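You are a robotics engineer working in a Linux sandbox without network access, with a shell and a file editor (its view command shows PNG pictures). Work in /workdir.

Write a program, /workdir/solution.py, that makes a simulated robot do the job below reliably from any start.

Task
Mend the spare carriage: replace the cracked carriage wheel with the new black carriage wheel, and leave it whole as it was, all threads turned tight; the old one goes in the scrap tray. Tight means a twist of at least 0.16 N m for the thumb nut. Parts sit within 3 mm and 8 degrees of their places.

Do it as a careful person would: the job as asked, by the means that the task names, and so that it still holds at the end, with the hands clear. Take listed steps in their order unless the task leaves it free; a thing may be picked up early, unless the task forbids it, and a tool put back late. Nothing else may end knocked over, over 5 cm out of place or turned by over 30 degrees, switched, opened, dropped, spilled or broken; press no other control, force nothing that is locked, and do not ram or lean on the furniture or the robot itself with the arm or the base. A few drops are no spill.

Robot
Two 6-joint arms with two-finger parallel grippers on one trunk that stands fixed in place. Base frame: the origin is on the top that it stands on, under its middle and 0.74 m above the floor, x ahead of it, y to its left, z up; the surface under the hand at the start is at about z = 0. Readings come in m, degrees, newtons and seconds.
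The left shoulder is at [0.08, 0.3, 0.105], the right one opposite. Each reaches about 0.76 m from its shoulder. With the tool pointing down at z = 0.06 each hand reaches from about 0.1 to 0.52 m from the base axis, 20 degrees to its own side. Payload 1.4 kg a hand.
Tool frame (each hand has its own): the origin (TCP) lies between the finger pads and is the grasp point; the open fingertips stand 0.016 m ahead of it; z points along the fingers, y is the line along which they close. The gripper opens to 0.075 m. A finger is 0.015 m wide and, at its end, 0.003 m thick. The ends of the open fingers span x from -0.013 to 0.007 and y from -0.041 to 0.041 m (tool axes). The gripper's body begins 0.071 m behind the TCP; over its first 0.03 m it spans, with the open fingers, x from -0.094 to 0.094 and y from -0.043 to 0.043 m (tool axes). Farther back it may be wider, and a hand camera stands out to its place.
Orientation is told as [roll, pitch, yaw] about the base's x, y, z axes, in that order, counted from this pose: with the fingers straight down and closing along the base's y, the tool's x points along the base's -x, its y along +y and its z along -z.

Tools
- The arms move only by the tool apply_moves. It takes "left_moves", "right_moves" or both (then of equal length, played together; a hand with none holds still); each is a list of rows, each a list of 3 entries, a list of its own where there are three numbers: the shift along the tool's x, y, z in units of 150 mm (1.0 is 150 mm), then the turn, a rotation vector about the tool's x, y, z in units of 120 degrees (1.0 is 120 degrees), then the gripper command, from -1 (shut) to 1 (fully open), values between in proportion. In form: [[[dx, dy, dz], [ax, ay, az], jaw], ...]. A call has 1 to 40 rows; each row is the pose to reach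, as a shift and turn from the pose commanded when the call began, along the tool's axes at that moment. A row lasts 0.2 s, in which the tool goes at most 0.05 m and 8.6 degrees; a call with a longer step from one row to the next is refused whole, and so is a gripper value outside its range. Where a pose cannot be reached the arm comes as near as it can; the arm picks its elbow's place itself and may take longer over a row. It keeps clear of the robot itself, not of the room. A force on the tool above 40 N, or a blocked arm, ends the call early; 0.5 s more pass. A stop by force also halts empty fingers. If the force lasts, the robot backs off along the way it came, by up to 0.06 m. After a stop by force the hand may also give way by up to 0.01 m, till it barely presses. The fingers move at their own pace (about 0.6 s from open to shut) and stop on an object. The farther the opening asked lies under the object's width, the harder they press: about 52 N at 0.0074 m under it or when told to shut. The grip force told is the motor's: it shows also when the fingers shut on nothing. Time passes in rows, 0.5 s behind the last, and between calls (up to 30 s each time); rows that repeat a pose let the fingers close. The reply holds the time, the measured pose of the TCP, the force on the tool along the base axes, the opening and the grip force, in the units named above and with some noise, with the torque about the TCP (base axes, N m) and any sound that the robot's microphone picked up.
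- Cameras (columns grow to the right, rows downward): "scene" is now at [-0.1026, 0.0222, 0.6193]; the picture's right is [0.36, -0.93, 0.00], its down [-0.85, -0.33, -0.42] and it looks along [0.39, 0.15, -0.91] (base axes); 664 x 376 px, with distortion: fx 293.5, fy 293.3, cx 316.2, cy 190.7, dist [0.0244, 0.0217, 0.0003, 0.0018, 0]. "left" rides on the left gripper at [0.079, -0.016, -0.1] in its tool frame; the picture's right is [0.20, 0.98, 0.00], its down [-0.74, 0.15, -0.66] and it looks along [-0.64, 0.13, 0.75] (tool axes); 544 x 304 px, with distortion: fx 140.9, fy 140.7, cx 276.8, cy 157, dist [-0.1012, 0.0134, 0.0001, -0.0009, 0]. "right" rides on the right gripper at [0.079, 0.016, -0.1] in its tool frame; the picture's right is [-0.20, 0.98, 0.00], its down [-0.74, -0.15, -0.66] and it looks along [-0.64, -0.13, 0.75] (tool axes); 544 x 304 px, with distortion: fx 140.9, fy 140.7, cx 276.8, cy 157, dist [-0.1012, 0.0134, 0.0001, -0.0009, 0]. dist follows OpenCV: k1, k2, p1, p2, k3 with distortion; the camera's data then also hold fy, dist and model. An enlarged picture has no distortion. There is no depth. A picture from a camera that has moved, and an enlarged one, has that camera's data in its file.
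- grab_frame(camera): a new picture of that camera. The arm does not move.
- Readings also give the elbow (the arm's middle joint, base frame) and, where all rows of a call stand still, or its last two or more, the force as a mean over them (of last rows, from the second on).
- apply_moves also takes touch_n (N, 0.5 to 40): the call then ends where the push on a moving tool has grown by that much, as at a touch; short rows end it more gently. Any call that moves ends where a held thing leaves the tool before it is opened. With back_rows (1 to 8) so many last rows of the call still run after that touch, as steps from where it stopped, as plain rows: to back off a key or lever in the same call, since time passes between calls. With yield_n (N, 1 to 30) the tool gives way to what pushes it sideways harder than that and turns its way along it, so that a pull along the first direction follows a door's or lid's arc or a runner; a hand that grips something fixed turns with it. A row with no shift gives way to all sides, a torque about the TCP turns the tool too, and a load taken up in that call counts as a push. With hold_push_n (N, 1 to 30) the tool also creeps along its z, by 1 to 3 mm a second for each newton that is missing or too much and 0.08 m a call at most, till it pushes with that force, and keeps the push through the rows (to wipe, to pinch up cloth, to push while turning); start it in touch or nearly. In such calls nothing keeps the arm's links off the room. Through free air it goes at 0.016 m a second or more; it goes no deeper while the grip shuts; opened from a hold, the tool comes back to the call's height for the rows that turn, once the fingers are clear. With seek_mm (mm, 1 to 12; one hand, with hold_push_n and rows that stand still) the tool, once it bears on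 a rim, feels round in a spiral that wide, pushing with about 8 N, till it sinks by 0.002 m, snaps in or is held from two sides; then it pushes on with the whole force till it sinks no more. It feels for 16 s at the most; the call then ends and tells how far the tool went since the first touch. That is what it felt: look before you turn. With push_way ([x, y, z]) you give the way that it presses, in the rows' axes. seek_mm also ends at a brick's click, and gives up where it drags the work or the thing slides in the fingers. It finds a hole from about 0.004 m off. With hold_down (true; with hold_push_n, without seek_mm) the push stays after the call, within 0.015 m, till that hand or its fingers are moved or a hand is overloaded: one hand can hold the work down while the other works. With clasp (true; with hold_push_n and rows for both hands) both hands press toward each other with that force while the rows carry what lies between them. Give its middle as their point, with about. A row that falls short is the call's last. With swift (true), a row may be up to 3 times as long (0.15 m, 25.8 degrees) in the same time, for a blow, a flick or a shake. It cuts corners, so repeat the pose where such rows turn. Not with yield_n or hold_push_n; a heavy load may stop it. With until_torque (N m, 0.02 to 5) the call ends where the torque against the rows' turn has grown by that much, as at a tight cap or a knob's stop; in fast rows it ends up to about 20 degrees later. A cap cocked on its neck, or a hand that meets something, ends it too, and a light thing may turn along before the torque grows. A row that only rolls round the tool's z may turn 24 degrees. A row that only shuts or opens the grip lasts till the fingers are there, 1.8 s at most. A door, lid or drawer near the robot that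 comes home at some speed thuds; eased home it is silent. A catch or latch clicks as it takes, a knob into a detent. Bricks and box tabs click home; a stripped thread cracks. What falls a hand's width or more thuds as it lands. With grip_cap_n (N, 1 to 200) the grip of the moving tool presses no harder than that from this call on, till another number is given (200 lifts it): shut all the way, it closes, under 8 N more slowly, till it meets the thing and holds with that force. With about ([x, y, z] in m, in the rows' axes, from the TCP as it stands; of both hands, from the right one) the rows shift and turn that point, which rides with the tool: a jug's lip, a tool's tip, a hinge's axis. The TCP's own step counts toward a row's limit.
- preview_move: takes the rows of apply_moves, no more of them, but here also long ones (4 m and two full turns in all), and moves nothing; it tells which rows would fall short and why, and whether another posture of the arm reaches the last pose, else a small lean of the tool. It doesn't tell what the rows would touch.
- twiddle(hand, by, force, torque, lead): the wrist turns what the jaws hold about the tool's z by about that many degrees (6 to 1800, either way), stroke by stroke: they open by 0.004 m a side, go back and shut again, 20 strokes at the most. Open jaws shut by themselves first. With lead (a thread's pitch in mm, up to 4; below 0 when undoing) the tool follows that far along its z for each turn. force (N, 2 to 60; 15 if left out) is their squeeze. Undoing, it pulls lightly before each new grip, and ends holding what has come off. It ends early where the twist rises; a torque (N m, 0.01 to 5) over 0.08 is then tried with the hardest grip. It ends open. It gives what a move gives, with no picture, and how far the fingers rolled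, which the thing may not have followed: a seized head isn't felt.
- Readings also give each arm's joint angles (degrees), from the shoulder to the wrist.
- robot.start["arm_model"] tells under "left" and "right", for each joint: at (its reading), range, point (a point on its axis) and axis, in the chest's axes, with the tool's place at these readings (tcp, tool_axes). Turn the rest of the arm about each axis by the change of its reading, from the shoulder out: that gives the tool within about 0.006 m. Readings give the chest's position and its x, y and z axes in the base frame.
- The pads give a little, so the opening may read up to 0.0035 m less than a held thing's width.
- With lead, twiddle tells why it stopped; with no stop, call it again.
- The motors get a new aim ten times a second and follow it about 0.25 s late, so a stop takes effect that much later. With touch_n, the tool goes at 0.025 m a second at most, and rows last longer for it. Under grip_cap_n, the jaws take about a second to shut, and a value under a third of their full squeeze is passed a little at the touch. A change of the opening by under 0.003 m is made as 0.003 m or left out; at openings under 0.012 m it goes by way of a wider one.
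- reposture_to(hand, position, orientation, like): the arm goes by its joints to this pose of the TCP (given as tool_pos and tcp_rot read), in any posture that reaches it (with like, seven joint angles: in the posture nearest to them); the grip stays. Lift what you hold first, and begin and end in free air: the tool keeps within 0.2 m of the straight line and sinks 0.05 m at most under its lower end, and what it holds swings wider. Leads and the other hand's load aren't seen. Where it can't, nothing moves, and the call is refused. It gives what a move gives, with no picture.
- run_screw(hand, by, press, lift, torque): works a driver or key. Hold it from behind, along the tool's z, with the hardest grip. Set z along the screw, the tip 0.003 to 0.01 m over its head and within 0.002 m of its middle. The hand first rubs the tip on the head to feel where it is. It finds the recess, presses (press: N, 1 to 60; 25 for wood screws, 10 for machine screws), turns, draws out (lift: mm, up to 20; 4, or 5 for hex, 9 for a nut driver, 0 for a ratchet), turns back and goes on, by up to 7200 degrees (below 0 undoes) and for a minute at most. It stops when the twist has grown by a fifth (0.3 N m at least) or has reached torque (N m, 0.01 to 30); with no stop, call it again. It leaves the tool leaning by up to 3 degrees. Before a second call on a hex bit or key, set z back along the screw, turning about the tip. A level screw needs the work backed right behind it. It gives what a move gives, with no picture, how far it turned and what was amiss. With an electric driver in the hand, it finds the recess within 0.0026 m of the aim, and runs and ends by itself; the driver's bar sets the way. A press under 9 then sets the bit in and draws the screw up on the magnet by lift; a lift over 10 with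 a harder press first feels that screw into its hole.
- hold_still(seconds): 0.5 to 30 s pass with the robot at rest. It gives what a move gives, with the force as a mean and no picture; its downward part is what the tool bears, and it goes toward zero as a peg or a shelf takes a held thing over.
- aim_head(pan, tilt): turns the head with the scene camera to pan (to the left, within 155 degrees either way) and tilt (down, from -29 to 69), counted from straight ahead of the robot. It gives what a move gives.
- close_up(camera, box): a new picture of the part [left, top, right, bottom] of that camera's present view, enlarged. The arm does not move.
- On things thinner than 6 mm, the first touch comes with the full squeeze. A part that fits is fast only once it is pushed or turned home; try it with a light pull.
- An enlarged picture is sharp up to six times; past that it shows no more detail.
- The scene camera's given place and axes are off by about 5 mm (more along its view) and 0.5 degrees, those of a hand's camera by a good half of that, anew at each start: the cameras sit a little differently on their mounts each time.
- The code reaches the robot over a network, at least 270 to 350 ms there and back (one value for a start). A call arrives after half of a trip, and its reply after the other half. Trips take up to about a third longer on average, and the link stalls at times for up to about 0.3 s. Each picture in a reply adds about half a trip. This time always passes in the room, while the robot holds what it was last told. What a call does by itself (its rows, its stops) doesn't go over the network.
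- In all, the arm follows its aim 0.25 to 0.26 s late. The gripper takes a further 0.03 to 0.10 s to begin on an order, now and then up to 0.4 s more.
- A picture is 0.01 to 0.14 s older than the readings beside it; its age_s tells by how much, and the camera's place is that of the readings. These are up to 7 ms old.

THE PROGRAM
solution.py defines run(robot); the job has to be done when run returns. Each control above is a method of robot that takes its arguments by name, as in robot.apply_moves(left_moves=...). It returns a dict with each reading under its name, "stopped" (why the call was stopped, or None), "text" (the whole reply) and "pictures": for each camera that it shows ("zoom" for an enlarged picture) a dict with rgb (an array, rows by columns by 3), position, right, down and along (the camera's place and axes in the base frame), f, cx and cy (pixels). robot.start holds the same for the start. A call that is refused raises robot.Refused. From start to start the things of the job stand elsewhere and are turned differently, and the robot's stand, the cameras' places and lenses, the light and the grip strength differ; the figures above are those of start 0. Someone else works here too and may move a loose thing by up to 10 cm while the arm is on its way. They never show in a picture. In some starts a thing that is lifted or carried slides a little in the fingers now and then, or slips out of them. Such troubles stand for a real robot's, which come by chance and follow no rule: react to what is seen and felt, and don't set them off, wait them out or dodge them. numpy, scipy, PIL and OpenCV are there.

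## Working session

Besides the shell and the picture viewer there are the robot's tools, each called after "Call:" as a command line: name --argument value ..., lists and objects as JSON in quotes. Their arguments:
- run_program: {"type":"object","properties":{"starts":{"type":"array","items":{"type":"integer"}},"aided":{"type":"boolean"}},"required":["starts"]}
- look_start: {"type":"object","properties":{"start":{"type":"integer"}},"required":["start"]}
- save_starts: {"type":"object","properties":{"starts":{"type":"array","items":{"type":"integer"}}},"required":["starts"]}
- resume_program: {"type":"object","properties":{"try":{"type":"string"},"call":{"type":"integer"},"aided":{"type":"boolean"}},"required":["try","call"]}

Start 0 reads:
time_s: 0.0
left_tool_pos: [0.3964, 0.2938, 0.1148]
left_tcp_rot: [-0.6, 0.8, 0.3]
left_ft_force: [0.3, 0.7, 0.8]
left_torque: [0.0, 0.01, 0.03]
left_opening: 0.0749
left_gripper_force: 0.0
left_joint angles: [0.6, 25.1, 0.0, 76.4, 79.4, 89.4, 0.9]
left_elbow: [0.1919, 0.299, 0.3439]
right_tool_pos: [0.3978, -0.2956, 0.1222]
right_tcp_rot: [0.5, 1.1, 0.9]
right_ft_force: [-0.7, 0.4, -0.6]
right_torque: [0.03, 0.0, -0.04]
right_opening: 0.0749
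right_gripper_force: 0.0
right_joint angles: [0.5, 25.8, 0.0, 73.7, 81.6, 89.5, -0.3]
right_elbow: [0.195, -0.299, 0.3429]
chest position: [-0.0001, 0.0001, 0.105]
chest axes: [[1.0, 0.0, 0.0], [0.0, 1.0, 0.0], [0.0, 0.0, 1.0]]
head pan, tilt: [21.2, 65.4]
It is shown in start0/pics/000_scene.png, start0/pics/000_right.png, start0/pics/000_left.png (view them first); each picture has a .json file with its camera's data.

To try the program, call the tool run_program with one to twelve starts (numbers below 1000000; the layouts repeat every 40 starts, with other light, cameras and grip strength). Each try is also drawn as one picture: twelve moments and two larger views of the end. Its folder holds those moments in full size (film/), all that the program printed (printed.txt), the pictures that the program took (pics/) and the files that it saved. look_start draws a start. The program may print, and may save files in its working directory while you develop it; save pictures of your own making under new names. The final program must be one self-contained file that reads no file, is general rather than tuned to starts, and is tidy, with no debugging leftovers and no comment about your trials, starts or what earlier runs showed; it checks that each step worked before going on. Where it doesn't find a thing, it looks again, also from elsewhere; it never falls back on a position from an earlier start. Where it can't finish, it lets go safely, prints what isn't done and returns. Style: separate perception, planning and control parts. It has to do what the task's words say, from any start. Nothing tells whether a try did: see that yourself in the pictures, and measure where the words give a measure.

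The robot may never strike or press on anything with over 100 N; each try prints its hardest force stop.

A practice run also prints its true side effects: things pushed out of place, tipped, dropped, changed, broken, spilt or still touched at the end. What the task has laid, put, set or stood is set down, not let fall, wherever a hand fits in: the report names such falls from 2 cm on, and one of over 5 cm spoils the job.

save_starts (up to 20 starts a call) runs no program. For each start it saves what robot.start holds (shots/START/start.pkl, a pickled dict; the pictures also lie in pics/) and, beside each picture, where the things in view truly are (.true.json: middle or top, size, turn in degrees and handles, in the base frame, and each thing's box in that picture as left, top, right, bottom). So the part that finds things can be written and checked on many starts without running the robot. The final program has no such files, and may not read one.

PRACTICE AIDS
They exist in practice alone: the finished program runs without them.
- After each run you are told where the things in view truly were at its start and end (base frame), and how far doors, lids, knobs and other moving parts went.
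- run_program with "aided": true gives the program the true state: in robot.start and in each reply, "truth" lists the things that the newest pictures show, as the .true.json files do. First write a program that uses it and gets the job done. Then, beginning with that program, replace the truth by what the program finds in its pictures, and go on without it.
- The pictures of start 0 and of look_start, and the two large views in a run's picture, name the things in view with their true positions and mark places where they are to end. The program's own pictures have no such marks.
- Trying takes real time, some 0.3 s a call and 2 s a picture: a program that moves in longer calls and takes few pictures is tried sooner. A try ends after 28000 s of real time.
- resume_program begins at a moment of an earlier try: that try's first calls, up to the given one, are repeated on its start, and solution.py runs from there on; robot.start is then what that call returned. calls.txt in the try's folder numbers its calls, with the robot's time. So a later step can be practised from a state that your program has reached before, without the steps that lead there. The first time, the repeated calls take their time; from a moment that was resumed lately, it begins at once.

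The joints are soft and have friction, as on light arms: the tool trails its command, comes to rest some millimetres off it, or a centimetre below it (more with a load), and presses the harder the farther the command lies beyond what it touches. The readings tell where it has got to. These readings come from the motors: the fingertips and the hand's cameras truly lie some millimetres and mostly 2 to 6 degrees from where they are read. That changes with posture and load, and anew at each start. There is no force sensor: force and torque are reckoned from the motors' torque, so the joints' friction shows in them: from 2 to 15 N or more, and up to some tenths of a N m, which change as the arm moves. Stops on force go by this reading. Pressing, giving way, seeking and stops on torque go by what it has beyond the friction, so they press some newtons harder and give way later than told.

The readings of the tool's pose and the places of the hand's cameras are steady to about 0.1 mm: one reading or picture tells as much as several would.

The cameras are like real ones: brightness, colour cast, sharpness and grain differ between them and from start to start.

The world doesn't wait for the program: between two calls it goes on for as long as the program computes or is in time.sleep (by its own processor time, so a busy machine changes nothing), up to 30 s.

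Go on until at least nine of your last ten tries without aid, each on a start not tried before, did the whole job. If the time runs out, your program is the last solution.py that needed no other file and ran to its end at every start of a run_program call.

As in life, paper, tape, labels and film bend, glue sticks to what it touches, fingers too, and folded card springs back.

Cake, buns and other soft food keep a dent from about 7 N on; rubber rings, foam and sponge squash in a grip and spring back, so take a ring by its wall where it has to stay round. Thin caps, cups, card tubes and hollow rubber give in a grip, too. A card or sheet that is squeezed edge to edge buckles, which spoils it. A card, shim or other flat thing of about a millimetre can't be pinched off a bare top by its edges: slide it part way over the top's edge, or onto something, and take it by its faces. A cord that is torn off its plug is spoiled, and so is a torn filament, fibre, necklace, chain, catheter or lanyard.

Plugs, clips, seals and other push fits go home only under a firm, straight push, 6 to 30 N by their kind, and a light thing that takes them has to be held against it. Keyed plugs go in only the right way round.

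```bash
cd /workdir; ls -laR . | head -50; cat start0/pics/*.json; nproc; python3 -c "import cv2, scipy, numpy; print(cv2.__version__, scipy.__version__, numpy.__version__)"; pip list 2>/dev/null
```

```text
.:
total 16
drwxr-xr-x  4 agent agent 4096 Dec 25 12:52 .
drwxr-xr-x 22 root  root  4096 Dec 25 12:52 ..
drwxr-xr-x  2 agent agent 4096 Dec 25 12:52 pics
drwxr-xr-x  3 agent agent 4096 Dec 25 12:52 start0

./pics:
total 8
drwxr-xr-x 2 agent agent 4096 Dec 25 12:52 .
drwxr-xr-x 4 agent agent 4096 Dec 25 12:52 ..

./start0:
total 12
drwxr-xr-x 3 agent agent 4096 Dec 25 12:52 .
drwxr-xr-x 4 agent agent 4096 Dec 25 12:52 ..
drwxr-xr-x 2 agent agent 4096 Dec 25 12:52 pics

./start0/pics:
total 876
drwxr-xr-x 2 agent agent   4096 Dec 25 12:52 .
drwxr-xr-x 3 agent agent   4096 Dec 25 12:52 ..
-rw-r--r-- 1 agent agent    274 Jan  1  1970 000_left.json
-rw-r--r-- 1 agent agent 210555 Jan  1  1970 000_left.png
-rw-r--r-- 1 agent agent    278 Jan  1  1970 000_right.json
-rw-r--r-- 1 agent agent 260741 Jan  1  1970 000_right.png
-rw-r--r-- 1 agent agent    276 Jan  1  1970 000_scene.json
-rw-r--r-- 1 agent agent 401025 Jan  1  1970 000_scene.png
{"position": [0.3192, 0.278, 0.2161], "right": [-0.2082, 0.9781, -0.0068], "down": [0.7474, 0.1635, 0.644], "along": [0.631, 0.1289, -0.765], "f": 140.9, "cx": 276.8, "cy": 157.0, "fy": 140.7, "dist": [-0.1012, 0.0134, 0.0001, -0.0009, 0], "model": "radial", "age_s": 0.088}{"position": [0.3213, -0.2815, 0.2241], "right": [0.188, 0.9822, 0.0054], "down": [0.7537, -0.1478, 0.6403], "along": [0.6297, -0.1163, -0.7681], "f": 140.9, "cx": 276.8, "cy": 157.0, "fy": 140.7, "dist": [-0.1012, 0.0134, 0.0001, -0.0009, 0], "model": "radial", "age_s": 0.102}{"position": [-0.1026, 0.0222, 0.6193], "right": [0.3609, -0.9326, 0.0], "down": [-0.8481, -0.3282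, -0.4159], "along": [0.3878, 0.1501, -0.9094], "f": 293.5, "cx": 316.2, "cy": 190.7, "fy": 293.3, "dist": [0.0244, 0.0217, 0.0003, 0.0018, 0], "model": "radial", "age_s": 0.104}2
4.12.0 1.16.1 2.3.5
```

View /workdir/start0/pics/000_scene.png

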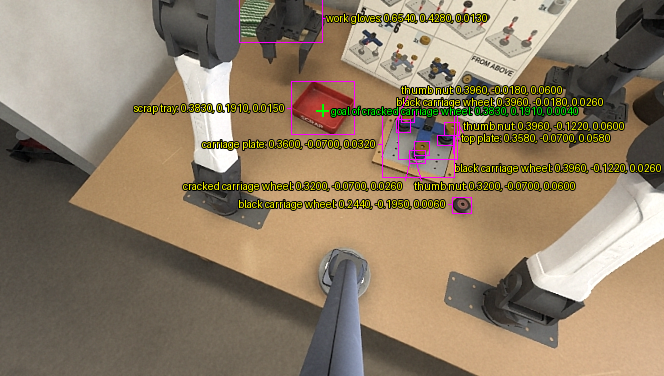

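View /workdir/start0/pics/000_right.png

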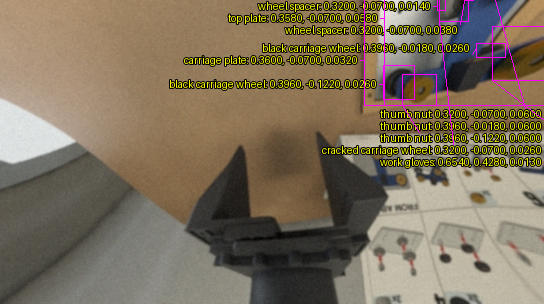

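View /workdir/start0/pics/000_left.png

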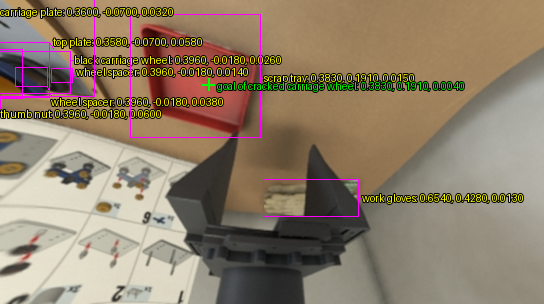

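Call:
save_starts --starts '[0,1,2,3,4,5,6,7,8,9,10,11,12,13,14,15,16,17,18,19]'

```text
shots/0: start.pkl, pics/000_scene.true.json, pics/000_right.true.json, pics/000_left.true.json
shots/1: start.pkl, pics/000_scene.true.json, pics/000_right.true.json, pics/000_left.true.json
shots/2: start.pkl, pics/000_scene.true.json, pics/000_right.true.json, pics/000_left.true.json
shots/3: start.pkl, pics/000_scene.true.json, pics/000_right.true.json, pics/000_left.true.json
shots/4: start.pkl, pics/000_scene.true.json, pics/000_right.true.json, pics/000_left.true.json
shots/5: start.pkl, pics/000_scene.true.json, pics/000_right.true.json, pics/000_left.true.json
shots/6: start.pkl, pics/000_scene.true.json, pics/000_right.true.json, pics/000_left.true.json
shots/7: start.pkl, pics/000_scene.true.json, pics/000_right.true.json, pics/000_left.true.json
shots/8: start.pkl, pics/000_scene.true.json, pics/000_right.true.json, pics/000_left.true.json
shots/9: start.pkl, pics/000_scene.true.json, pics/000_right.true.json, pics/000_left.true.json
shots/10: start.pkl, pics/000_scene.true.json, pics/000_right.true.json, pics/000_left.true.json
shots/11: start.pkl, pics/000_scene.true.json, pics/000_right.true.json, pics/000_left.true.json
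shots/12: start.pkl, pics/000_scene.true.json, pics/000_right.true.json, pics/000_left.true.json
shots/13: start.pkl, pics/000_scene.true.json, pics/000_right.true.json, pics/000_left.true.json
shots/14: start.pkl, pics/000_scene.true.json, pics/000_right.true.json, pics/000_left.true.json
shots/15: start.pkl, pics/000_scene.true.json, pics/000_right.true.json, pics/000_left.true.json
shots/16: start.pkl, pics/000_scene.true.json, pics/000_right.true.json, pics/000_left.true.json
shots/17: start.pkl, pics/000_scene.true.json, pics/000_right.true.json, pics/000_left.true.json
shots/18: start.pkl, pics/000_scene.true.json, pics/000_right.true.json, pics/000_left.true.json
shots/19: start.pkl, pics/000_scene.true.json, pics/000_right.true.json, pics/000_left.true.json
```

```bash
cd /workdir; ls -R shots/0; cat shots/0/pics/000_scene.true.json; python3 -c "
import pickle
d=pickle.load(open('shots/0/start.pkl','rb'))
for k,v in d.items():
    if k=='pictures':
        for c,p in v.items(): print(c,{a:(b.shape if a=='rgb' else b) for a,b in p.items()})
    else: print(k,':',v)
"
```

```text
shots/0:
pics
start.pkl

shots/0/pics:
000_left.json
000_left.png
000_left.true.json
000_right.json
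000_right.png
000_right.true.json
000_scene.json
000_scene.png
000_scene.true.json
{"time_s": 0.0, "things": [{"name": "wheel spacer", "centre": [0.32, -0.07, 0.014], "size": [0.016, 0.016, 0.012], "yaw": -90.0, "tilt": 0, "foot_top_z": [0.008, 0.02]}, {"name": "wheel spacer", "centre": [0.32, -0.07, 0.038], "size": [0.016, 0.016, 0.012], "yaw": -90.0, "tilt": 0, "foot_top_z": [0.032, 0.044]}, {"name": "black carriage wheel", "centre": [0.244, -0.195, 0.006], "size": [0.037, 0.037, 0.012], "yaw": 102.0, "tilt": 0, "foot_top_z": [0.0, 0.012], "box": [452, 197, 471, 213]}, {"name": "wheel spacer", "centre": [0.396, -0.018, 0.014], "size": [0.016, 0.016, 0.012], "yaw": -90.0, "tilt": 0, "foot_top_z": [0.008, 0.02]}, {"name": "wheel spacer", "centre": [0.396, -0.018, 0.038], "size": [0.016, 0.016, 0.012], "yaw": -90.0, "tilt": 0, "foot_top_z": [0.032, 0.044]}, {"name": "black carriage wheel", "centre": [0.396, -0.018, 0.026], "size": [0.037, 0.037, 0.012], "yaw": -90.0, "tilt": 0, "foot_top_z": [0.02, 0.032], "box": [396, 119, 410, 132]}, {"name": "black carriage wheel", "centre": [0.396, -0.122, 0.026], "size": [0.037, 0.037, 0.012], "yaw": -90.0, "tilt": 0, "foot_top_z": [0.02, 0.032], "box": [437, 135, 453, 145]}, {"name": "top plate", "centre": [0.358, -0.07, 0.058], "size": [0.134, 0.106, 0.028], "yaw": -90.0, "tilt": 0, "foot_top_z": [0.044, 0.072], "box": [398, 113, 457, 159]}, {"name": "thumb nut", "centre": [0.32, -0.07, 0.06], "size": [0.03, 0.03, 0.014], "yaw": -90.0, "tilt": 0, "foot_top_z": [0.053, 0.067], "box": [414, 141, 429, 155]}, {"name": "thumb nut", "centre": [0.396, -0.018, 0.06], "size": [0.03, 0.03, 0.014], "yaw": -90.0, "tilt": 0, "foot_top_z": [0.053, 0.067], "box": [401, 109, 414, 122]}, {"name": "thumb nut", "centre": [0.396, -0.122, 0.06], "size":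 [0.03, 0.03, 0.014], "yaw": -90.0, "tilt": 0, "foot_top_z": [0.053, 0.067], "box": [444, 122, 459, 135]}, {"name": "cracked carriage wheel", "centre": [0.32, -0.07, 0.026], "size": [0.037, 0.037, 0.012], "yaw": -90.0, "tilt": 0, "foot_top_z": [0.02, 0.032], "box": [409, 150, 425, 163]}, {"name": "scrap tray", "top": [0.383, 0.191, 0.004], "size": [0.116, 0.096], "yaw": -100.0}, {"name": "scrap tray", "centre": [0.383, 0.191, 0.015], "size": [0.13, 0.11, 0.03], "yaw": -100.0, "tilt": 0, "foot_top_z": [0.0, 0.03], "box": [291, 81, 354, 134]}, {"name": "carriage plate", "centre": [0.36, -0.07, 0.032], "size": [0.15, 0.124, 0.064], "yaw": -90.0, "tilt": 0, "foot_top_z": [0.0, 0.065], "box": [382, 113, 454, 177]}, {"name": "work gloves", "centre": [0.654, 0.428, 0.013], "size": [0.27, 0.161, 0.026], "yaw": -80.0, "tilt": 0, "foot_top_z": [0.0, 0.026], "box": [239, -1, 322, 42]}]}stopped : None
text : time_s: 0.0
left_tool_pos: [0.3964, 0.2938, 0.1148]
left_tcp_rot: [-0.6, 0.8, 0.3]
left_ft_force: [0.3, 0.7, 0.8]
left_torque: [0.0, 0.01, 0.03]
left_opening: 0.0749
left_gripper_force: 0.0
left_joint angles: [0.6, 25.1, 0.0, 76.4, 79.4, 89.4, 0.9]
left_elbow: [0.1919, 0.299, 0.3439]
right_tool_pos: [0.3978, -0.2956, 0.1222]
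right_tcp_rot: [0.5, 1.1, 0.9]
right_ft_force: [-0.7, 0.4, -0.6]
right_torque: [0.03, 0.0, -0.04]
right_opening: 0.0749
right_gripper_force: 0.0
right_joint angles: [0.5, 25.8, 0.0, 73.7, 81.6, 89.5, -0.3]
right_elbow: [0.195, -0.299, 0.3429]
chest position: [-0.0001, 0.0001, 0.105]
chest axes: [[1.0, 0.0, 0.0], [0.0, 1.0, 0.0], [0.0, 0.0, 1.0]]
head pan, tilt: [21.2, 65.4]
time_s : 0.0
left_tool_pos : [0.3964, 0.2938, 0.1148]
left_tcp_rot : [-0.6, 0.8, 0.3]
left_ft_force : [0.3, 0.7, 0.8]
left_torque : [0.0, 0.01, 0.03]
left_opening : 0.0749
left_gripper_force : 0.0
left_joint angles : [0.6, 25.1, 0.0, 76.4, 79.4, 89.4, 0.9]
left_elbow : [0.1919, 0.299, 0.3439]
right_tool_pos : [0.3978, -0.2956, 0.1222]
right_tcp_rot : [0.5, 1.1, 0.9]
right_ft_force : [-0.7, 0.4, -0.6]
right_torque : [0.03, 0.0, -0.04]
right_opening : 0.0749
right_gripper_force : 0.0
right_joint angles : [0.5, 25.8, 0.0, 73.7, 81.6, 89.5, -0.3]
right_elbow : [0.195, -0.299, 0.3429]
chest position : [-0.0001, 0.0001, 0.105]
chest axes : [[1.0, 0.0, 0.0], [0.0, 1.0, 0.0], [0.0, 0.0, 1.0]]
head pan, tilt : [21.2, 65.4]
scene {'position': array([-0.1026,  0.0222,  0.6193]), 'right': array([ 0.3609, -0.9326,  0.    ]), 'down': array([-0.8481, -0.3282, -0.4159]), 'along': array([ 0.3878,  0.1501, -0.9094]), 'f': 293.5, 'cx': 316.2, 'cy': 190.7, 'fy': 293.3, 'dist': array([0.0244, 0.0217, 0.0003, 0.0018, 0.    ]), 'model': 'radial', 'age_s': 0.104, 'rgb': (376, 664, 3)}
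right {'position': array([ 0.3213, -0.2815,  0.2241]), 'right': array([0.188 , 0.9822, 0.0054]), 'down': array([ 0.7537, -0.1478,  0.6403]), 'along': array([ 0.6297, -0.1163, -0.7681]), 'f': 140.9, 'cx': 276.8, 'cy': 157.0, 'fy': 140.7, 'dist': array([-1.012e-01,  1.340e-02,  1.000e-04, -9.000e-04,  0.000e+00]), 'model': 'radial', 'age_s': 0.102, 'rgb': (304, 544, 3)}
left {'position': array([0.3192, 0.278 , 0.2161]), 'right': array([-0.2082,  0.9781, -0.0068]), 'down': array([0.7474, 0.1635, 0.644 ]), 'along': array([ 0.631 ,  0.1289, -0.765 ]), 'f': 140.9, 'cx': 276.8, 'cy': 157.0, 'fy': 140.7, 'dist': array([-1.012e-01,  1.340e-02,  1.000e-04, -9.000e-04,  0.000e+00]), 'model': 'radial', 'age_s': 0.088, 'rgb': (304, 544, 3)}
arm_model : {'left': {'at': [0.58, 25.05, 0.0, 76.39, 79.38, 89.35, 0.9], 'range': [[-148.0, 173.0], [-88.0, 118.0], [0.0, 0.0], [2.0, 175.0], [-88.0, 88.0], [2.0, 178.0], [-118.0, 118.0]], 'point': [[0.06, 0.3, -0.0409], [0.08, 0.2998, 0.0], [0.08, 0.2998, 0.0], [0.1918, 0.2986, 0.2392], [0.4438, 0.2961, 0.2494], [0.4822, 0.2957, 0.1748], [0.4422, 0.2957, 0.1401]], 'axis': [[0.0, 0.0, -1.0], [0.0101, 1.0, 0.0], [0.0, 0.0, 0.0], [0.0101, 1.0, 0.0], [0.0101, 1.0, 0.0], [0.9998, -0.0101, -0.0144], [0.0145, 0.0112, 0.9998]], 'slides': [False, False, False, False, False, False, False], 'tcp': [0.3964, 0.294, 0.0098], 'tool_axes': [[-0.9999, -0.0056, 0.0145], [-0.0058, 0.9999, -0.0111], [-0.0145, -0.0112, -0.9998]]}, 'right': {'at': [0.55, 25.78, 0.0, 73.68, 81.64, 89.52, -0.33], 'range': [[-148.0, 173.0], [-88.0, 118.0], [0.0, 0.0], [2.0, 175.0], [-88.0, 88.0], [2.0, 178.0], [-118.0, 118.0]], 'point': [[0.06, -0.3, -0.0409], [0.08, -0.2998, 0.0], [0.08, -0.2998, 0.0], [0.1948, -0.2987, 0.2378], [0.4463, -0.2963, 0.2566], [0.4844, -0.296, 0.1819], [0.4442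, -0.296, 0.1474]], 'axis': [[0.0, 0.0, 1.0], [-0.0095, 1.0, 0.0], [0.0, 0.0, 0.0], [-0.0095, 1.0, 0.0], [-0.0095, 1.0, 0.0], [-0.9998, -0.0095, 0.0192], [-0.0193, 0.0082, -0.9998]], 'slides': [False, False, False, False, False, False, False], 'tcp': [0.3977, -0.2956, 0.0172], 'tool_axes': [[-0.9997, -0.0153, 0.0192], [-0.0152, 0.9998, 0.0085], [-0.0193, 0.0082, -0.9998]]}}
```

Call:
save_starts --starts '[20,21,22,23,24,25,26,27,28,29,30,31,32,33,34,35,36,37,38,39]'

```text
shots/20: start.pkl, pics/000_scene.true.json, pics/000_right.true.json, pics/000_left.true.json
shots/21: start.pkl, pics/000_scene.true.json, pics/000_right.true.json, pics/000_left.true.json
shots/22: start.pkl, pics/000_scene.true.json, pics/000_right.true.json, pics/000_left.true.json
shots/23: start.pkl, pics/000_scene.true.json, pics/000_right.true.json, pics/000_left.true.json
shots/24: start.pkl, pics/000_scene.true.json, pics/000_right.true.json, pics/000_left.true.json
shots/25: start.pkl, pics/000_scene.true.json, pics/000_right.true.json, pics/000_left.true.json
shots/26: start.pkl, pics/000_scene.true.json, pics/000_right.true.json, pics/000_left.true.json
shots/27: start.pkl, pics/000_scene.true.json, pics/000_right.true.json, pics/000_left.true.json
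shots/28: start.pkl, pics/000_scene.true.json, pics/000_right.true.json, pics/000_left.true.json
shots/29: start.pkl, pics/000_scene.true.json, pics/000_right.true.json, pics/000_left.true.json
shots/30: start.pkl, pics/000_scene.true.json, pics/000_right.true.json, pics/000_left.true.json
shots/31: start.pkl, pics/000_scene.true.json, pics/000_right.true.json, pics/000_left.true.json
shots/32: start.pkl, pics/000_scene.true.json, pics/000_right.true.json, pics/000_left.true.json
shots/33: start.pkl, pics/000_scene.true.json, pics/000_right.true.json, pics/000_left.true.json
shots/34: start.pkl, pics/000_scene.true.json, pics/000_right.true.json, pics/000_left.true.json
shots/35: start.pkl, pics/000_scene.true.json, pics/000_right.true.json, pics/000_left.true.json
shots/36: start.pkl, pics/000_scene.true.json, pics/000_right.true.json, pics/000_left.true.json
shots/37: start.pkl, pics/000_scene.true.json, pics/000_right.true.json, pics/000_left.true.json
shots/38: start.pkl, pics/000_scene.true.json, pics/000_right.true.json, pics/000_left.true.json
shots/39: start.pkl, pics/000_scene.true.json, pics/000_right.true.json, pics/000_left.true.json
```

```bash
cd /workdir; python3 -c "
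import json,pickle
for s in range(40):
    t=json.load(open(f'shots/{s}/pics/000_scene.true.json'))['things']
    d=pickle.load(open(f'shots/{s}/start.pkl','rb'))
    o=[]
    for x in t:
        n=x['name']
        if 'centre' not in x: continue
        if n in('carriage plate','cracked carriage wheel','scrap tray') or (n=='black carriage wheel' and x['centre'][2]<0.015):
            o.append(f\"{n[:7]} {x['centre'][:2]} {x['yaw']:.0f}\")
    others=[x['name'] for x in t if x['name'] not in ('wheel spacer','black carriage wheel','top plate','thumb nut','cracked carriage wheel','scrap tray','carriage plate')]
    print(s,sorted(o),others,d['head pan, tilt'],len(t))
"
python3 -c "
import cv2,numpy as np
ims=[cv2.imread(f'/workdir/shots/{s}/pics/000_scene.png') for s in range(12)]
cv2.imwrite('/tmp/m.png',np.vstack([np.hstack(ims[i*3:i*3+3]) for i in range(4)]))
"
```

```text
0 ['black c [0.244, -0.195] 102', 'carriag [0.36, -0.07] -90', 'cracked [0.32, -0.07] -90', 'scrap t [0.383, 0.191] -100'] ['work gloves'] [21.2, 65.4] 16
1 ['black c [0.351, -0.29] 120', 'carriag [0.31, -0.12] -90', 'cracked [0.27, -0.12] -90', 'scrap t [0.355, 0.201] -104'] ['work gloves', 'leaflet', 'duct tape'] [-5.2, 51.1] 14
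2 ['black c [0.281, -0.272] -120', 'carriag [0.375, -0.078] -45', 'cracked [0.346, -0.106] -45'] ['work gloves'] [-7.6, 52.5] 16
3 ['black c [0.411, -0.322] -146', 'carriag [0.36, -0.07] -90', 'cracked [0.32, -0.07] -90', 'scrap t [0.393, 0.186] -115'] ['work gloves'] [-6.2, 62.0] 16
4 ['black c [0.227, 0.172] -138', 'carriag [0.382, 0.226] -135', 'cracked [0.354, 0.255] -135', 'scrap t [0.566, 0.431] -131'] ['duct tape', 'leaflet'] [15.2, 57.6] 16
5 ['black c [0.272, -0.039] -33', 'cracked [0.389, 0.148] -135', 'scrap t [0.559, 0.273] -108'] ['duct tape'] [2.6, 51.9] 16
6 ['black c [0.443, 0.036] -170', 'carriag [0.375, -0.078] -45', 'cracked [0.346, -0.106] -45'] ['work gloves', 'leaflet'] [5.5, 64.2] 16
7 ['black c [0.247, 0.195] 36', 'carriag [0.488, 0.191] -135', 'cracked [0.46, 0.219] -135', 'scrap t [0.638, 0.363] -150'] ['duct tape', 'leaflet'] [34.9, 49.3] 16
8 ['black c [0.349, -0.094] 50', 'cracked [0.389, 0.148] -135', 'scrap t [0.523, 0.364] -91'] ['duct tape'] [8.6, 40.3] 16
9 ['black c [0.259, 0.119] 148', 'carriag [0.417, 0.191] -135', 'cracked [0.389, 0.219] -135', 'scrap t [0.548, 0.353] -119'] ['duct tape'] [18.3, 50.3] 16
10 ['black c [0.161, -0.082] -37', 'carriag [0.36, -0.07] -90', 'cracked [0.32, -0.07] -90', 'scrap t [0.403, 0.198] -79'] ['leaflet', 'work gloves', 'duct tape'] [22.9, 62.0] 16
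11 ['black c [0.326, -0.009] 169', 'carriag [0.417, 0.12] -135', 'cracked [0.389, 0.148] -135', 'scrap t [0.621, 0.228] -147'] ['duct tape', 'leaflet'] [21.1, 43.0] 16
12 ['black c [0.448, 0.313] 150', 'carriag [0.346, 0.191] -135', 'cracked [0.318, 0.219] -135', 'scrap t [0.586, 0.39] -121'] ['leaflet', 'duct tape'] [7.7, 55.6] 14
13 ['black c [0.106, 0.079] -65', 'carriag [0.382, 0.226] -135', 'cracked [0.354, 0.255] -135', 'scrap t [0.58, 0.455] -141'] ['duct tape'] [31.0, 56.6] 16
14 ['black c [0.284, 0.334] -57', 'carriag [0.417, 0.191] -135', 'cracked [0.389, 0.219] -135'] ['duct tape', 'leaflet'] [28.0, 48.0] 16
15 ['black c [0.298, -0.296] -150', 'carriag [0.31, -0.12] -90', 'cracked [0.27, -0.12] -90', 'scrap t [0.299, 0.222] -108'] ['work gloves', 'leaflet', 'duct tape'] [9.7, 48.0] 15
16 ['black c [0.196, -0.034] 154', 'cracked [0.318, 0.078] -135', 'scrap t [0.423, 0.265] -152'] [] [25.0, 60.8] 16
17 ['black c [0.331, 0.407] -127', 'carriag [0.417, 0.262] -135', 'cracked [0.389, 0.29] -135', 'scrap t [0.59, 0.443] -102'] ['duct tape'] [34.8, 36.5] 16
18 ['black c [0.371, -0.25] 24', 'carriag [0.375, -0.078] -45', 'cracked [0.346, -0.106] -45', 'scrap t [0.279, 0.15] -22'] ['work gloves'] [-10.4, 58.9] 16
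19 ['black c [0.295, 0.155] 172', 'carriag [0.488, 0.191] -135', 'cracked [0.46, 0.219] -135', 'scrap t [0.656, 0.459] -111'] ['duct tape', 'leaflet'] [7.6, 50.0] 15
20 ['black c [0.352, 0.115] -139', 'carriag [0.417, 0.262] -135', 'cracked [0.389, 0.29] -135', 'scrap t [0.569, 0.488] -140'] ['duct tape', 'leaflet'] [21.1, 53.9] 16
21 ['black c [0.342, -0.367] 137', 'carriag [0.36, -0.07] -90', 'cracked [0.32, -0.07] -90', 'scrap t [0.439, 0.199] -108'] ['leaflet'] [-4.4, 56.8] 16
22 ['black c [0.235, -0.066] 179', 'carriag [0.36, -0.07] -90', 'cracked [0.32, -0.07] -90', 'scrap t [0.335, 0.198] -70'] ['leaflet'] [14.0, 54.5] 16
23 ['black c [0.069, 0.093] -178', 'carriag [0.311, 0.156] -135', 'cracked [0.283, 0.184] -135', 'scrap t [0.441, 0.354] -144'] ['leaflet', 'duct tape'] [15.6, 55.8] 15
24 ['black c [0.166, 0.212] 161', 'carriag [0.382, 0.226] -135', 'cracked [0.354, 0.255] -135', 'scrap t [0.549, 0.431] -122'] ['duct tape', 'leaflet'] [28.1, 50.3] 16
25 ['black c [0.331, -0.104] -29', 'carriag [0.417, 0.12] -135', 'cracked [0.389, 0.148] -135', 'scrap t [0.588, 0.268] -134'] ['duct tape'] [0.7, 47.7] 16
26 ['black c [0.22, 0.119] -143', 'carriag [0.417, 0.262] -135', 'cracked [0.389, 0.29] -135', 'scrap t [0.522, 0.452] -107'] ['duct tape', 'leaflet'] [38.7, 49.9] 16
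27 ['black c [0.528, 0.271] 125', 'carriag [0.382, 0.226] -135', 'cracked [0.354, 0.255] -135', 'scrap t [0.554, 0.438] -114'] ['duct tape', 'leaflet'] [42.9, 41.5] 16
28 ['black c [0.174, 0.288] -167', 'carriag [0.382, 0.226] -135', 'cracked [0.354, 0.255] -135', 'scrap t [0.563, 0.335] -134'] ['duct tape', 'leaflet'] [26.6, 54.7] 16
29 ['black c [0.235, 0.243] 94', 'carriag [0.488, 0.191] -135', 'cracked [0.46, 0.219] -135', 'scrap t [0.601, 0.436] -128'] ['duct tape', 'leaflet'] [40.0, 51.5] 16
30 ['black c [0.241, 0.13] -157', 'carriag [0.417, 0.191] -135', 'cracked [0.389, 0.219] -135', 'scrap t [0.679, 0.388] -136'] ['duct tape', 'leaflet'] [25.6, 53.4] 16
31 ['black c [0.576, 0.24] -52', 'carriag [0.417, 0.191] -135', 'cracked [0.389, 0.219] -135', 'scrap t [0.69, 0.339] -143'] ['duct tape'] [44.3, 52.7] 16
32 ['black c [0.131, 0.194] 75', 'carriag [0.382, 0.226] -135', 'cracked [0.354, 0.255] -135', 'scrap t [0.548, 0.41] -105'] ['duct tape'] [26.4, 57.3] 16
33 ['black c [0.356, 0.015] 19', 'carriag [0.31, -0.12] -90', 'cracked [0.27, -0.12] -90', 'scrap t [0.317, 0.197] -68'] ['leaflet', 'work gloves', 'duct tape'] [6.8, 61.5] 15
34 ['black c [0.327, -0.108] 85', 'cracked [0.354, 0.113] -135', 'scrap t [0.571, 0.2] -145'] [] [12.7, 40.5] 16
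35 ['black c [0.203, -0.158] -172', 'carriag [0.36, -0.07] -90', 'cracked [0.32, -0.07] -90', 'scrap t [0.381, 0.243] -121'] ['work gloves'] [4.2, 53.8] 16
36 ['black c [0.269, 0.168] -68', 'carriag [0.453, 0.156] -135', 'cracked [0.424, 0.184] -135', 'scrap t [0.601, 0.342] -160'] ['duct tape'] [-4.7, 47.5] 16
37 ['black c [0.331, 0.009] -59', 'carriag [0.382, 0.156] -135', 'cracked [0.354, 0.184] -135'] ['duct tape'] [11.9, 51.1] 16
38 ['black c [0.339, 0.122] 117', 'carriag [0.453, 0.226] -135', 'cracked [0.424, 0.255] -135', 'scrap t [0.592, 0.393] -107'] ['duct tape', 'leaflet'] [24.6, 41.7] 16
39 ['black c [0.245, -0.023] 124', 'carriag [0.346, 0.191] -135', 'cracked [0.318, 0.219] -135', 'scrap t [0.507, 0.397] -151'] ['duct tape', 'leaflet'] [-0.2, 58.3] 14
```

View /tmp/m.png

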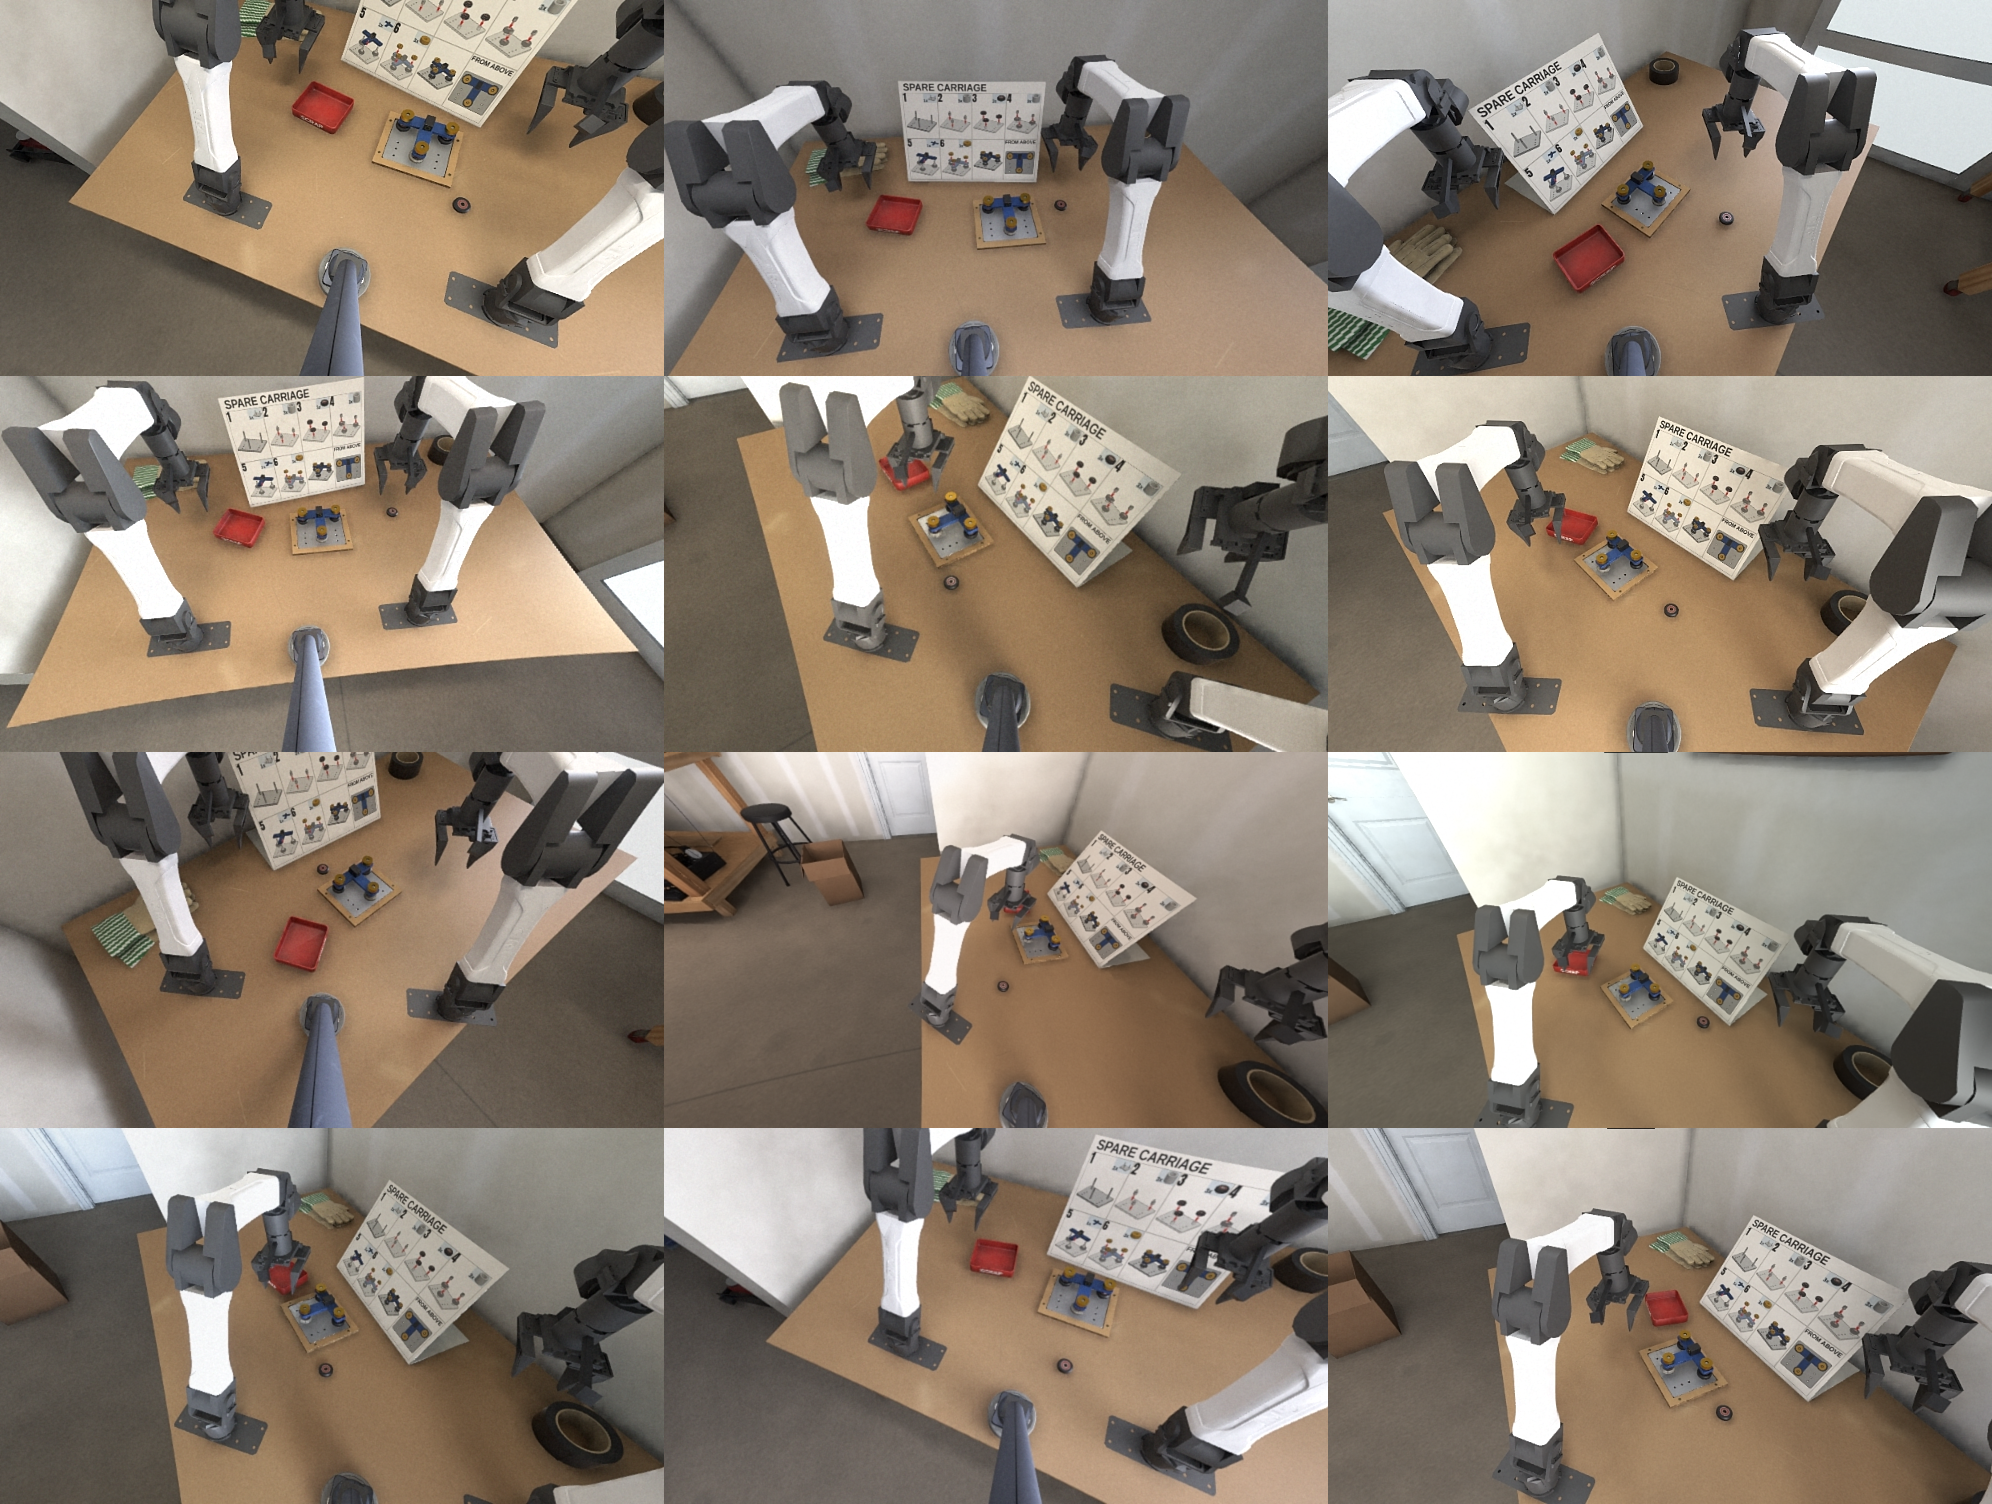

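```bash
cd /workdir; cat > solution.py <<'EOF'
import numpy as np
def run(robot):
    print([m for m in dir(robot) if not m.startswith('_')])
    r=robot.aim_head(pan=-5,tilt=48)
    print(r['text']); print(r.keys()); print(r.get('pictures',{}).keys())
    r=robot.grab_frame(camera='scene')
    print(r['text'])
    for box in ([225,80,310,150],[300,80,385,150],[225,135,310,200],[300,135,385,200],[300,195,400,265],[325,205,365,250],[380,205,410,230],[190,200,270,260]):
        r=robot.close_up(camera='scene',box=box)
        print(r['text'])
        print({k:(v.shape if k=='rgb' else v) for k,v in r['pictures']['zoom'].items()})
EOF
```

```text
(no output)
```

Call:
run_program --starts '[1]' --aided true

```text
start 1: the program ran to its end; ended at 6 s after 10 calls; force stops 0; side effects: none; picture: runs/003_start1/film.png
truly, at the start (base frame, m): black carriage wheel middle [0.351, -0.29, 0.006], turned 120.0 degrees; black carriage wheel middle [0.346, -0.068, 0.026], turned -90.0 degrees; black carriage wheel middle [0.346, -0.172, 0.026], turned -90.0 degrees; top plate middle [0.308, -0.12, 0.058], turned -90.0 degrees; thumb nut middle [0.27, -0.12, 0.06], turned -90.0 degrees; thumb nut middle [0.346, -0.068, 0.06], turned -90.0 degrees; thumb nut middle [0.346, -0.172, 0.06], turned -90.0 degrees; cracked carriage wheel middle [0.27, -0.12, 0.026], turned -90.0 degrees; scrap tray top [0.355, 0.201, 0.004], turned -104.0 degrees; scrap tray middle [0.355, 0.201, 0.015], turned -104.0 degrees; carriage plate middle [0.31, -0.12, 0.032], turned -90.0 degrees; work gloves middle [0.604, 0.378, 0.013], turned -80.0 degrees; leaflet middle [0.567, -0.039, 0.133], turned -96.0 degrees; duct tape middle [0.62, -0.64, 0.024], turned -70.0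 degrees
truly, at the end (base frame, m): black carriage wheel middle [0.351, -0.29, 0.006], turned 120.0 degrees; black carriage wheel middle [0.346, -0.068, 0.026], turned -90.0 degrees; black carriage wheel middle [0.346, -0.172, 0.026], turned -90.0 degrees; top plate middle [0.308, -0.12, 0.058], turned -90.0 degrees; thumb nut middle [0.27, -0.12, 0.06], turned -90.0 degrees; thumb nut middle [0.346, -0.068, 0.06], turned -90.0 degrees; thumb nut middle [0.346, -0.172, 0.06], turned -90.0 degrees; cracked carriage wheel middle [0.27, -0.12, 0.026], turned -90.0 degrees; scrap tray top [0.355, 0.201, 0.004], turned -104.0 degrees; scrap tray middle [0.355, 0.201, 0.015], turned -104.0 degrees; carriage plate middle [0.31, -0.12, 0.032], turned -90.0 degrees; work gloves middle [0.604, 0.378, 0.013], turned -80.0 degrees; leaflet middle [0.567, -0.039, 0.133], turned -96.0 degrees; duct tape middle [0.62, -0.64, 0.024], turned -70.0 degrees
, tilt', 'truth', 'pictures'])
dict_keys([])
taken
5.41 times; it has an f, cx and cy of its own
{'position': array([-0.0791, -0.007 ,  0.6412]), 'right': array([-0.0867, -0.9962,  0.    ]), 'down': array([-0.7407,  0.0644, -0.6687]), 'along': array([ 0.6662, -0.058 , -0.7435]), 'f': 1376.8, 'cx': 594.8, 'cy': 596.1, 'age_s': 0.094, 'rgb': (377, 664, 3)}
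5.41 times; it has an f, cx and cy of its own
{'position': array([-0.0791, -0.007 ,  0.6412]), 'right': array([-0.0867, -0.9962,  0.    ]), 'down': array([-0.7407,  0.0644, -0.6687]), 'along': array([ 0.6662, -0.058 , -0.7435]), 'f': 1376.8, 'cx': 190.6, 'cy': 596.1, 'age_s': 0.094, 'rgb': (377, 664, 3)}
5.80 times; it has an f, cx and cy of its own
{'position': array([-0.0791, -0.007 ,  0.6412]), 'right': array([-0.0867, -0.9962,  0.    ]), 'down': array([-0.7407,  0.0644, -0.6687]), 'along': array([ 0.6662, -0.058 , -0.7435]), 'f': 1476.7, 'cx': 613.9, 'cy': 322.9, 'age_s': 0.077, 'rgb': (377, 664, 3)}
5.80 times; it has an f, cx and cy of its own
{'position': array([-0.0791, -0.007 ,  0.6412]), 'right': array([-0.0867, -0.9962,  0.    ]), 'down': array([-0.7407,  0.0644, -0.6687]), 'along': array([ 0.6662, -0.058 , -0.7435]), 'f': 1476.7, 'cx': 180.2, 'cy': 322.9, 'age_s': 0.08, 'rgb': (377, 664, 3)}
5.39 times; it has an f, cx and cy of its own
{'position': array([-0.0791, -0.007 ,  0.6412]), 'right': array([-0.0867, -0.9962,  0.    ]), 'down': array([-0.7407,  0.0644, -0.6687]), 'along': array([ 0.6662, -0.058 , -0.7435]), 'f': 1373.6, 'cx': 150.7, 'cy': -23.4, 'age_s': 0.076, 'rgb': (377, 664, 3)}
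8.39 times; it has an f, cx and cy of its own
{'position': array([-0.0791, -0.007 ,  0.6412]), 'right': array([-0.0867, -0.9962,  0.    ]), 'down': array([-0.7407,  0.0644, -0.6687]), 'along': array([ 0.6662, -0.058 , -0.7435]), 'f': 2136.1, 'cx': 91.0, 'cy': -120.1, 'age_s': 0.08, 'rgb': (377, 664, 3)}
15.11 times; it has an f, cx and cy of its own
{'position': array([-0.0791, -0.007 ,  0.6412]), 'right': array([-0.0867, -0.9962,  0.    ]), 'down': array([-0.7407,  0.0644, -0.6687]), 'along': array([ 0.6662, -0.058 , -0.7435]), 'f': 3847.8, 'cx': -852.5, 'cy': -215.0, 'age_s': 0.073, 'rgb': (377, 664, 3)}
6.28 times; it has an f, cx and cy of its own
{'position': array([-0.0791, -0.007 ,  0.6412]), 'right': array([-0.0867, -0.9962,  0.    ]), 'down': array([-0.7407,  0.0644, -0.6687]), 'along': array([ 0.6662, -0.058 , -0.7435]), 'f': 1600.7, 'cx': 871.6, 'cy': -58.4, 'age_s': 0.079, 'rgb': (377, 664, 3)}
```

```bash
cd /workdir; ls -R runs/003_start1; cat runs/003_start1/calls.txt; head -c 2500 runs/003_start1/printed.txt; python3 -c "
import cv2,numpy as np,glob
f=sorted(glob.glob('runs/003_start1/pics/*zoom*.png'))
ims=[cv2.imread(x) for x in f]
cv2.imwrite('/tmp/m.png',np.vstack([np.hstack(ims[i*2:i*2+2]) for i in range(4)]))
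"
```

```text
runs/003_start1:
calls.txt
film
film.png
pics
printed.txt
solution.py

runs/003_start1/film:
00_0s.png
01_0s.png
02_0s.png
03_2s.png
04_2s.png
05_2s.png
06_2s.png
07_2s.png
08_2s.png
09_6s.png
10_6s.png
11_6s.png

runs/003_start1/pics:
000_left.json
000_left.png
000_right.json
000_right.png
000_scene.json
000_scene.png
002_scene.json
002_scene.png
003_zoom.json
003_zoom.png
004_zoom.json
004_zoom.png
005_zoom.json
005_zoom.png
006_zoom.json
006_zoom.png
007_zoom.json
007_zoom.png
008_zoom.json
008_zoom.png
009_zoom.json
009_zoom.png
010_zoom.json
010_zoom.png
1 1.2 s aim_head
2 1.5 s grab_frame
3 2.0 s close_up
4 2.5 s close_up
5 3.0 s close_up
6 3.4 s close_up
7 3.9 s close_up
8 4.3 s close_up
9 4.8 s close_up
10 5.3 s close_up
['Refused', 'start']
time_s: 1.2
left_tool_pos: [0.3967, 0.2938, 0.1066]
left_tcp_rot: [-0.8, 0.8, 0.1]
left_ft_force: [0.3, 0.2, -0.8]
left_torque: [0.01, 0.01, -0.03]
left_opening: 0.0752
left_gripper_force: 0.0
left_joint angles: [0.6, 25.0, 0.0, 78.4, 77.4, 89.2, 0.7]
left_elbow: [0.1922, 0.2989, 0.344]
right_tool_pos: [0.3984, -0.2943, 0.124]
right_tcp_rot: [0.5, 0.7, -0.2]
right_ft_force: [-0.1, 0.4, -1.0]
right_torque: [0.0, 0.0, -0.01]
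right_opening: 0.0752
right_gripper_force: 0.1
right_joint angles: [0.6, 25.5, 0.0, 73.6, 81.5, 89.5, 0.8]
right_elbow: [0.1939, -0.2989, 0.343]
chest position: [0.0001, -0.0, 0.1051]
chest axes: [[1.0, 0.0, 0.0], [0.0, 1.0, 0.0], [0.0, 0.0, 1.0]]
head pan, tilt: [-5.0, 48.0]
dict_keys(['stopped', 'text', 'time_s', 'left_tool_pos', 'left_tcp_rot', 'left_ft_force', 'left_torque', 'left_opening', 'left_gripper_force', 'left_joint angles', 'left_elbow', 'right_tool_pos', 'right_tcp_rot', 'right_ft_force', 'right_torque', 'right_opening', 'right_gripper_force', 'right_joint angles', 'right_elbow', 'chest position', 'chest axes', 'head pan, tilt', 'truth', 'pictures'])
dict_keys([])
taken
5.41 times; it has an f, cx and cy of its own
{'position': array([-0.0791, -0.007 ,  0.6412]), 'right': array([-0.0867, -0.9962,  0.    ]), 'down': array([-0.7407,  0.0644, -0.6687]), 'along': array([ 0.6662, -0.058 , -0.7435]), 'f': 1376.8, 'cx': 594.8, 'cy': 596.1, 'age_s': 0.094, 'rgb': (377, 664, 3)}
5.41 times; it has an f, cx and cy of its own
{'position': array([-0.0791, -0.007 ,  0.6412]), 'right': array([-0.0867, -0.9962,  0.    ]), 'down': array([-0.7407,  0.0644, -0.6687]), 'along': array([ 0.6662, -0.058 , -0.7435]), 'f': 1376.8, 'cx': 190.6, 'cy': 596.1, 'age_s': 0.094, 'rgb': (377, 664, 3)}
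5.80 times; it has an f, cx and cy of its own
{'position': array([-0.0791, -0.007 ,  0.6412]), 'right': array([-0.0867, -0.9962,  0.    ]), 'down': array([-0.7407,  0.0644, -0.6687]), 'along': array([ 0.6662, -0.058 , -0.7435]), 'f': 1476.7, 'cx': 613.9, 'cy': 322.9, 'age_s': 0.077, 'rgb': (377, 664, 3)}
5.80 times; it has an f, cx and cy of its own
{'position': array([-0.0791, -0.007 ,  0.6412]), 'right': array([-0.0867, -0.9962,  0.    ]), 'down': array([-0.7407,  0.0644, -0.6687]), 'along': array([ 0.6662, -0.058 , -0.7435]), 'f': 1476.7, 'cx': 180.2, 'cy': 322.9, 'age_s': 0.08, 'rgb': (377, 664, 3)}
5.39 times; it has an f, cx and cy of its own
{'position': array([-0.0791, -0.007 ,  0.6412]), 'right': array([-0.0867, -0.9962,  0.    
```

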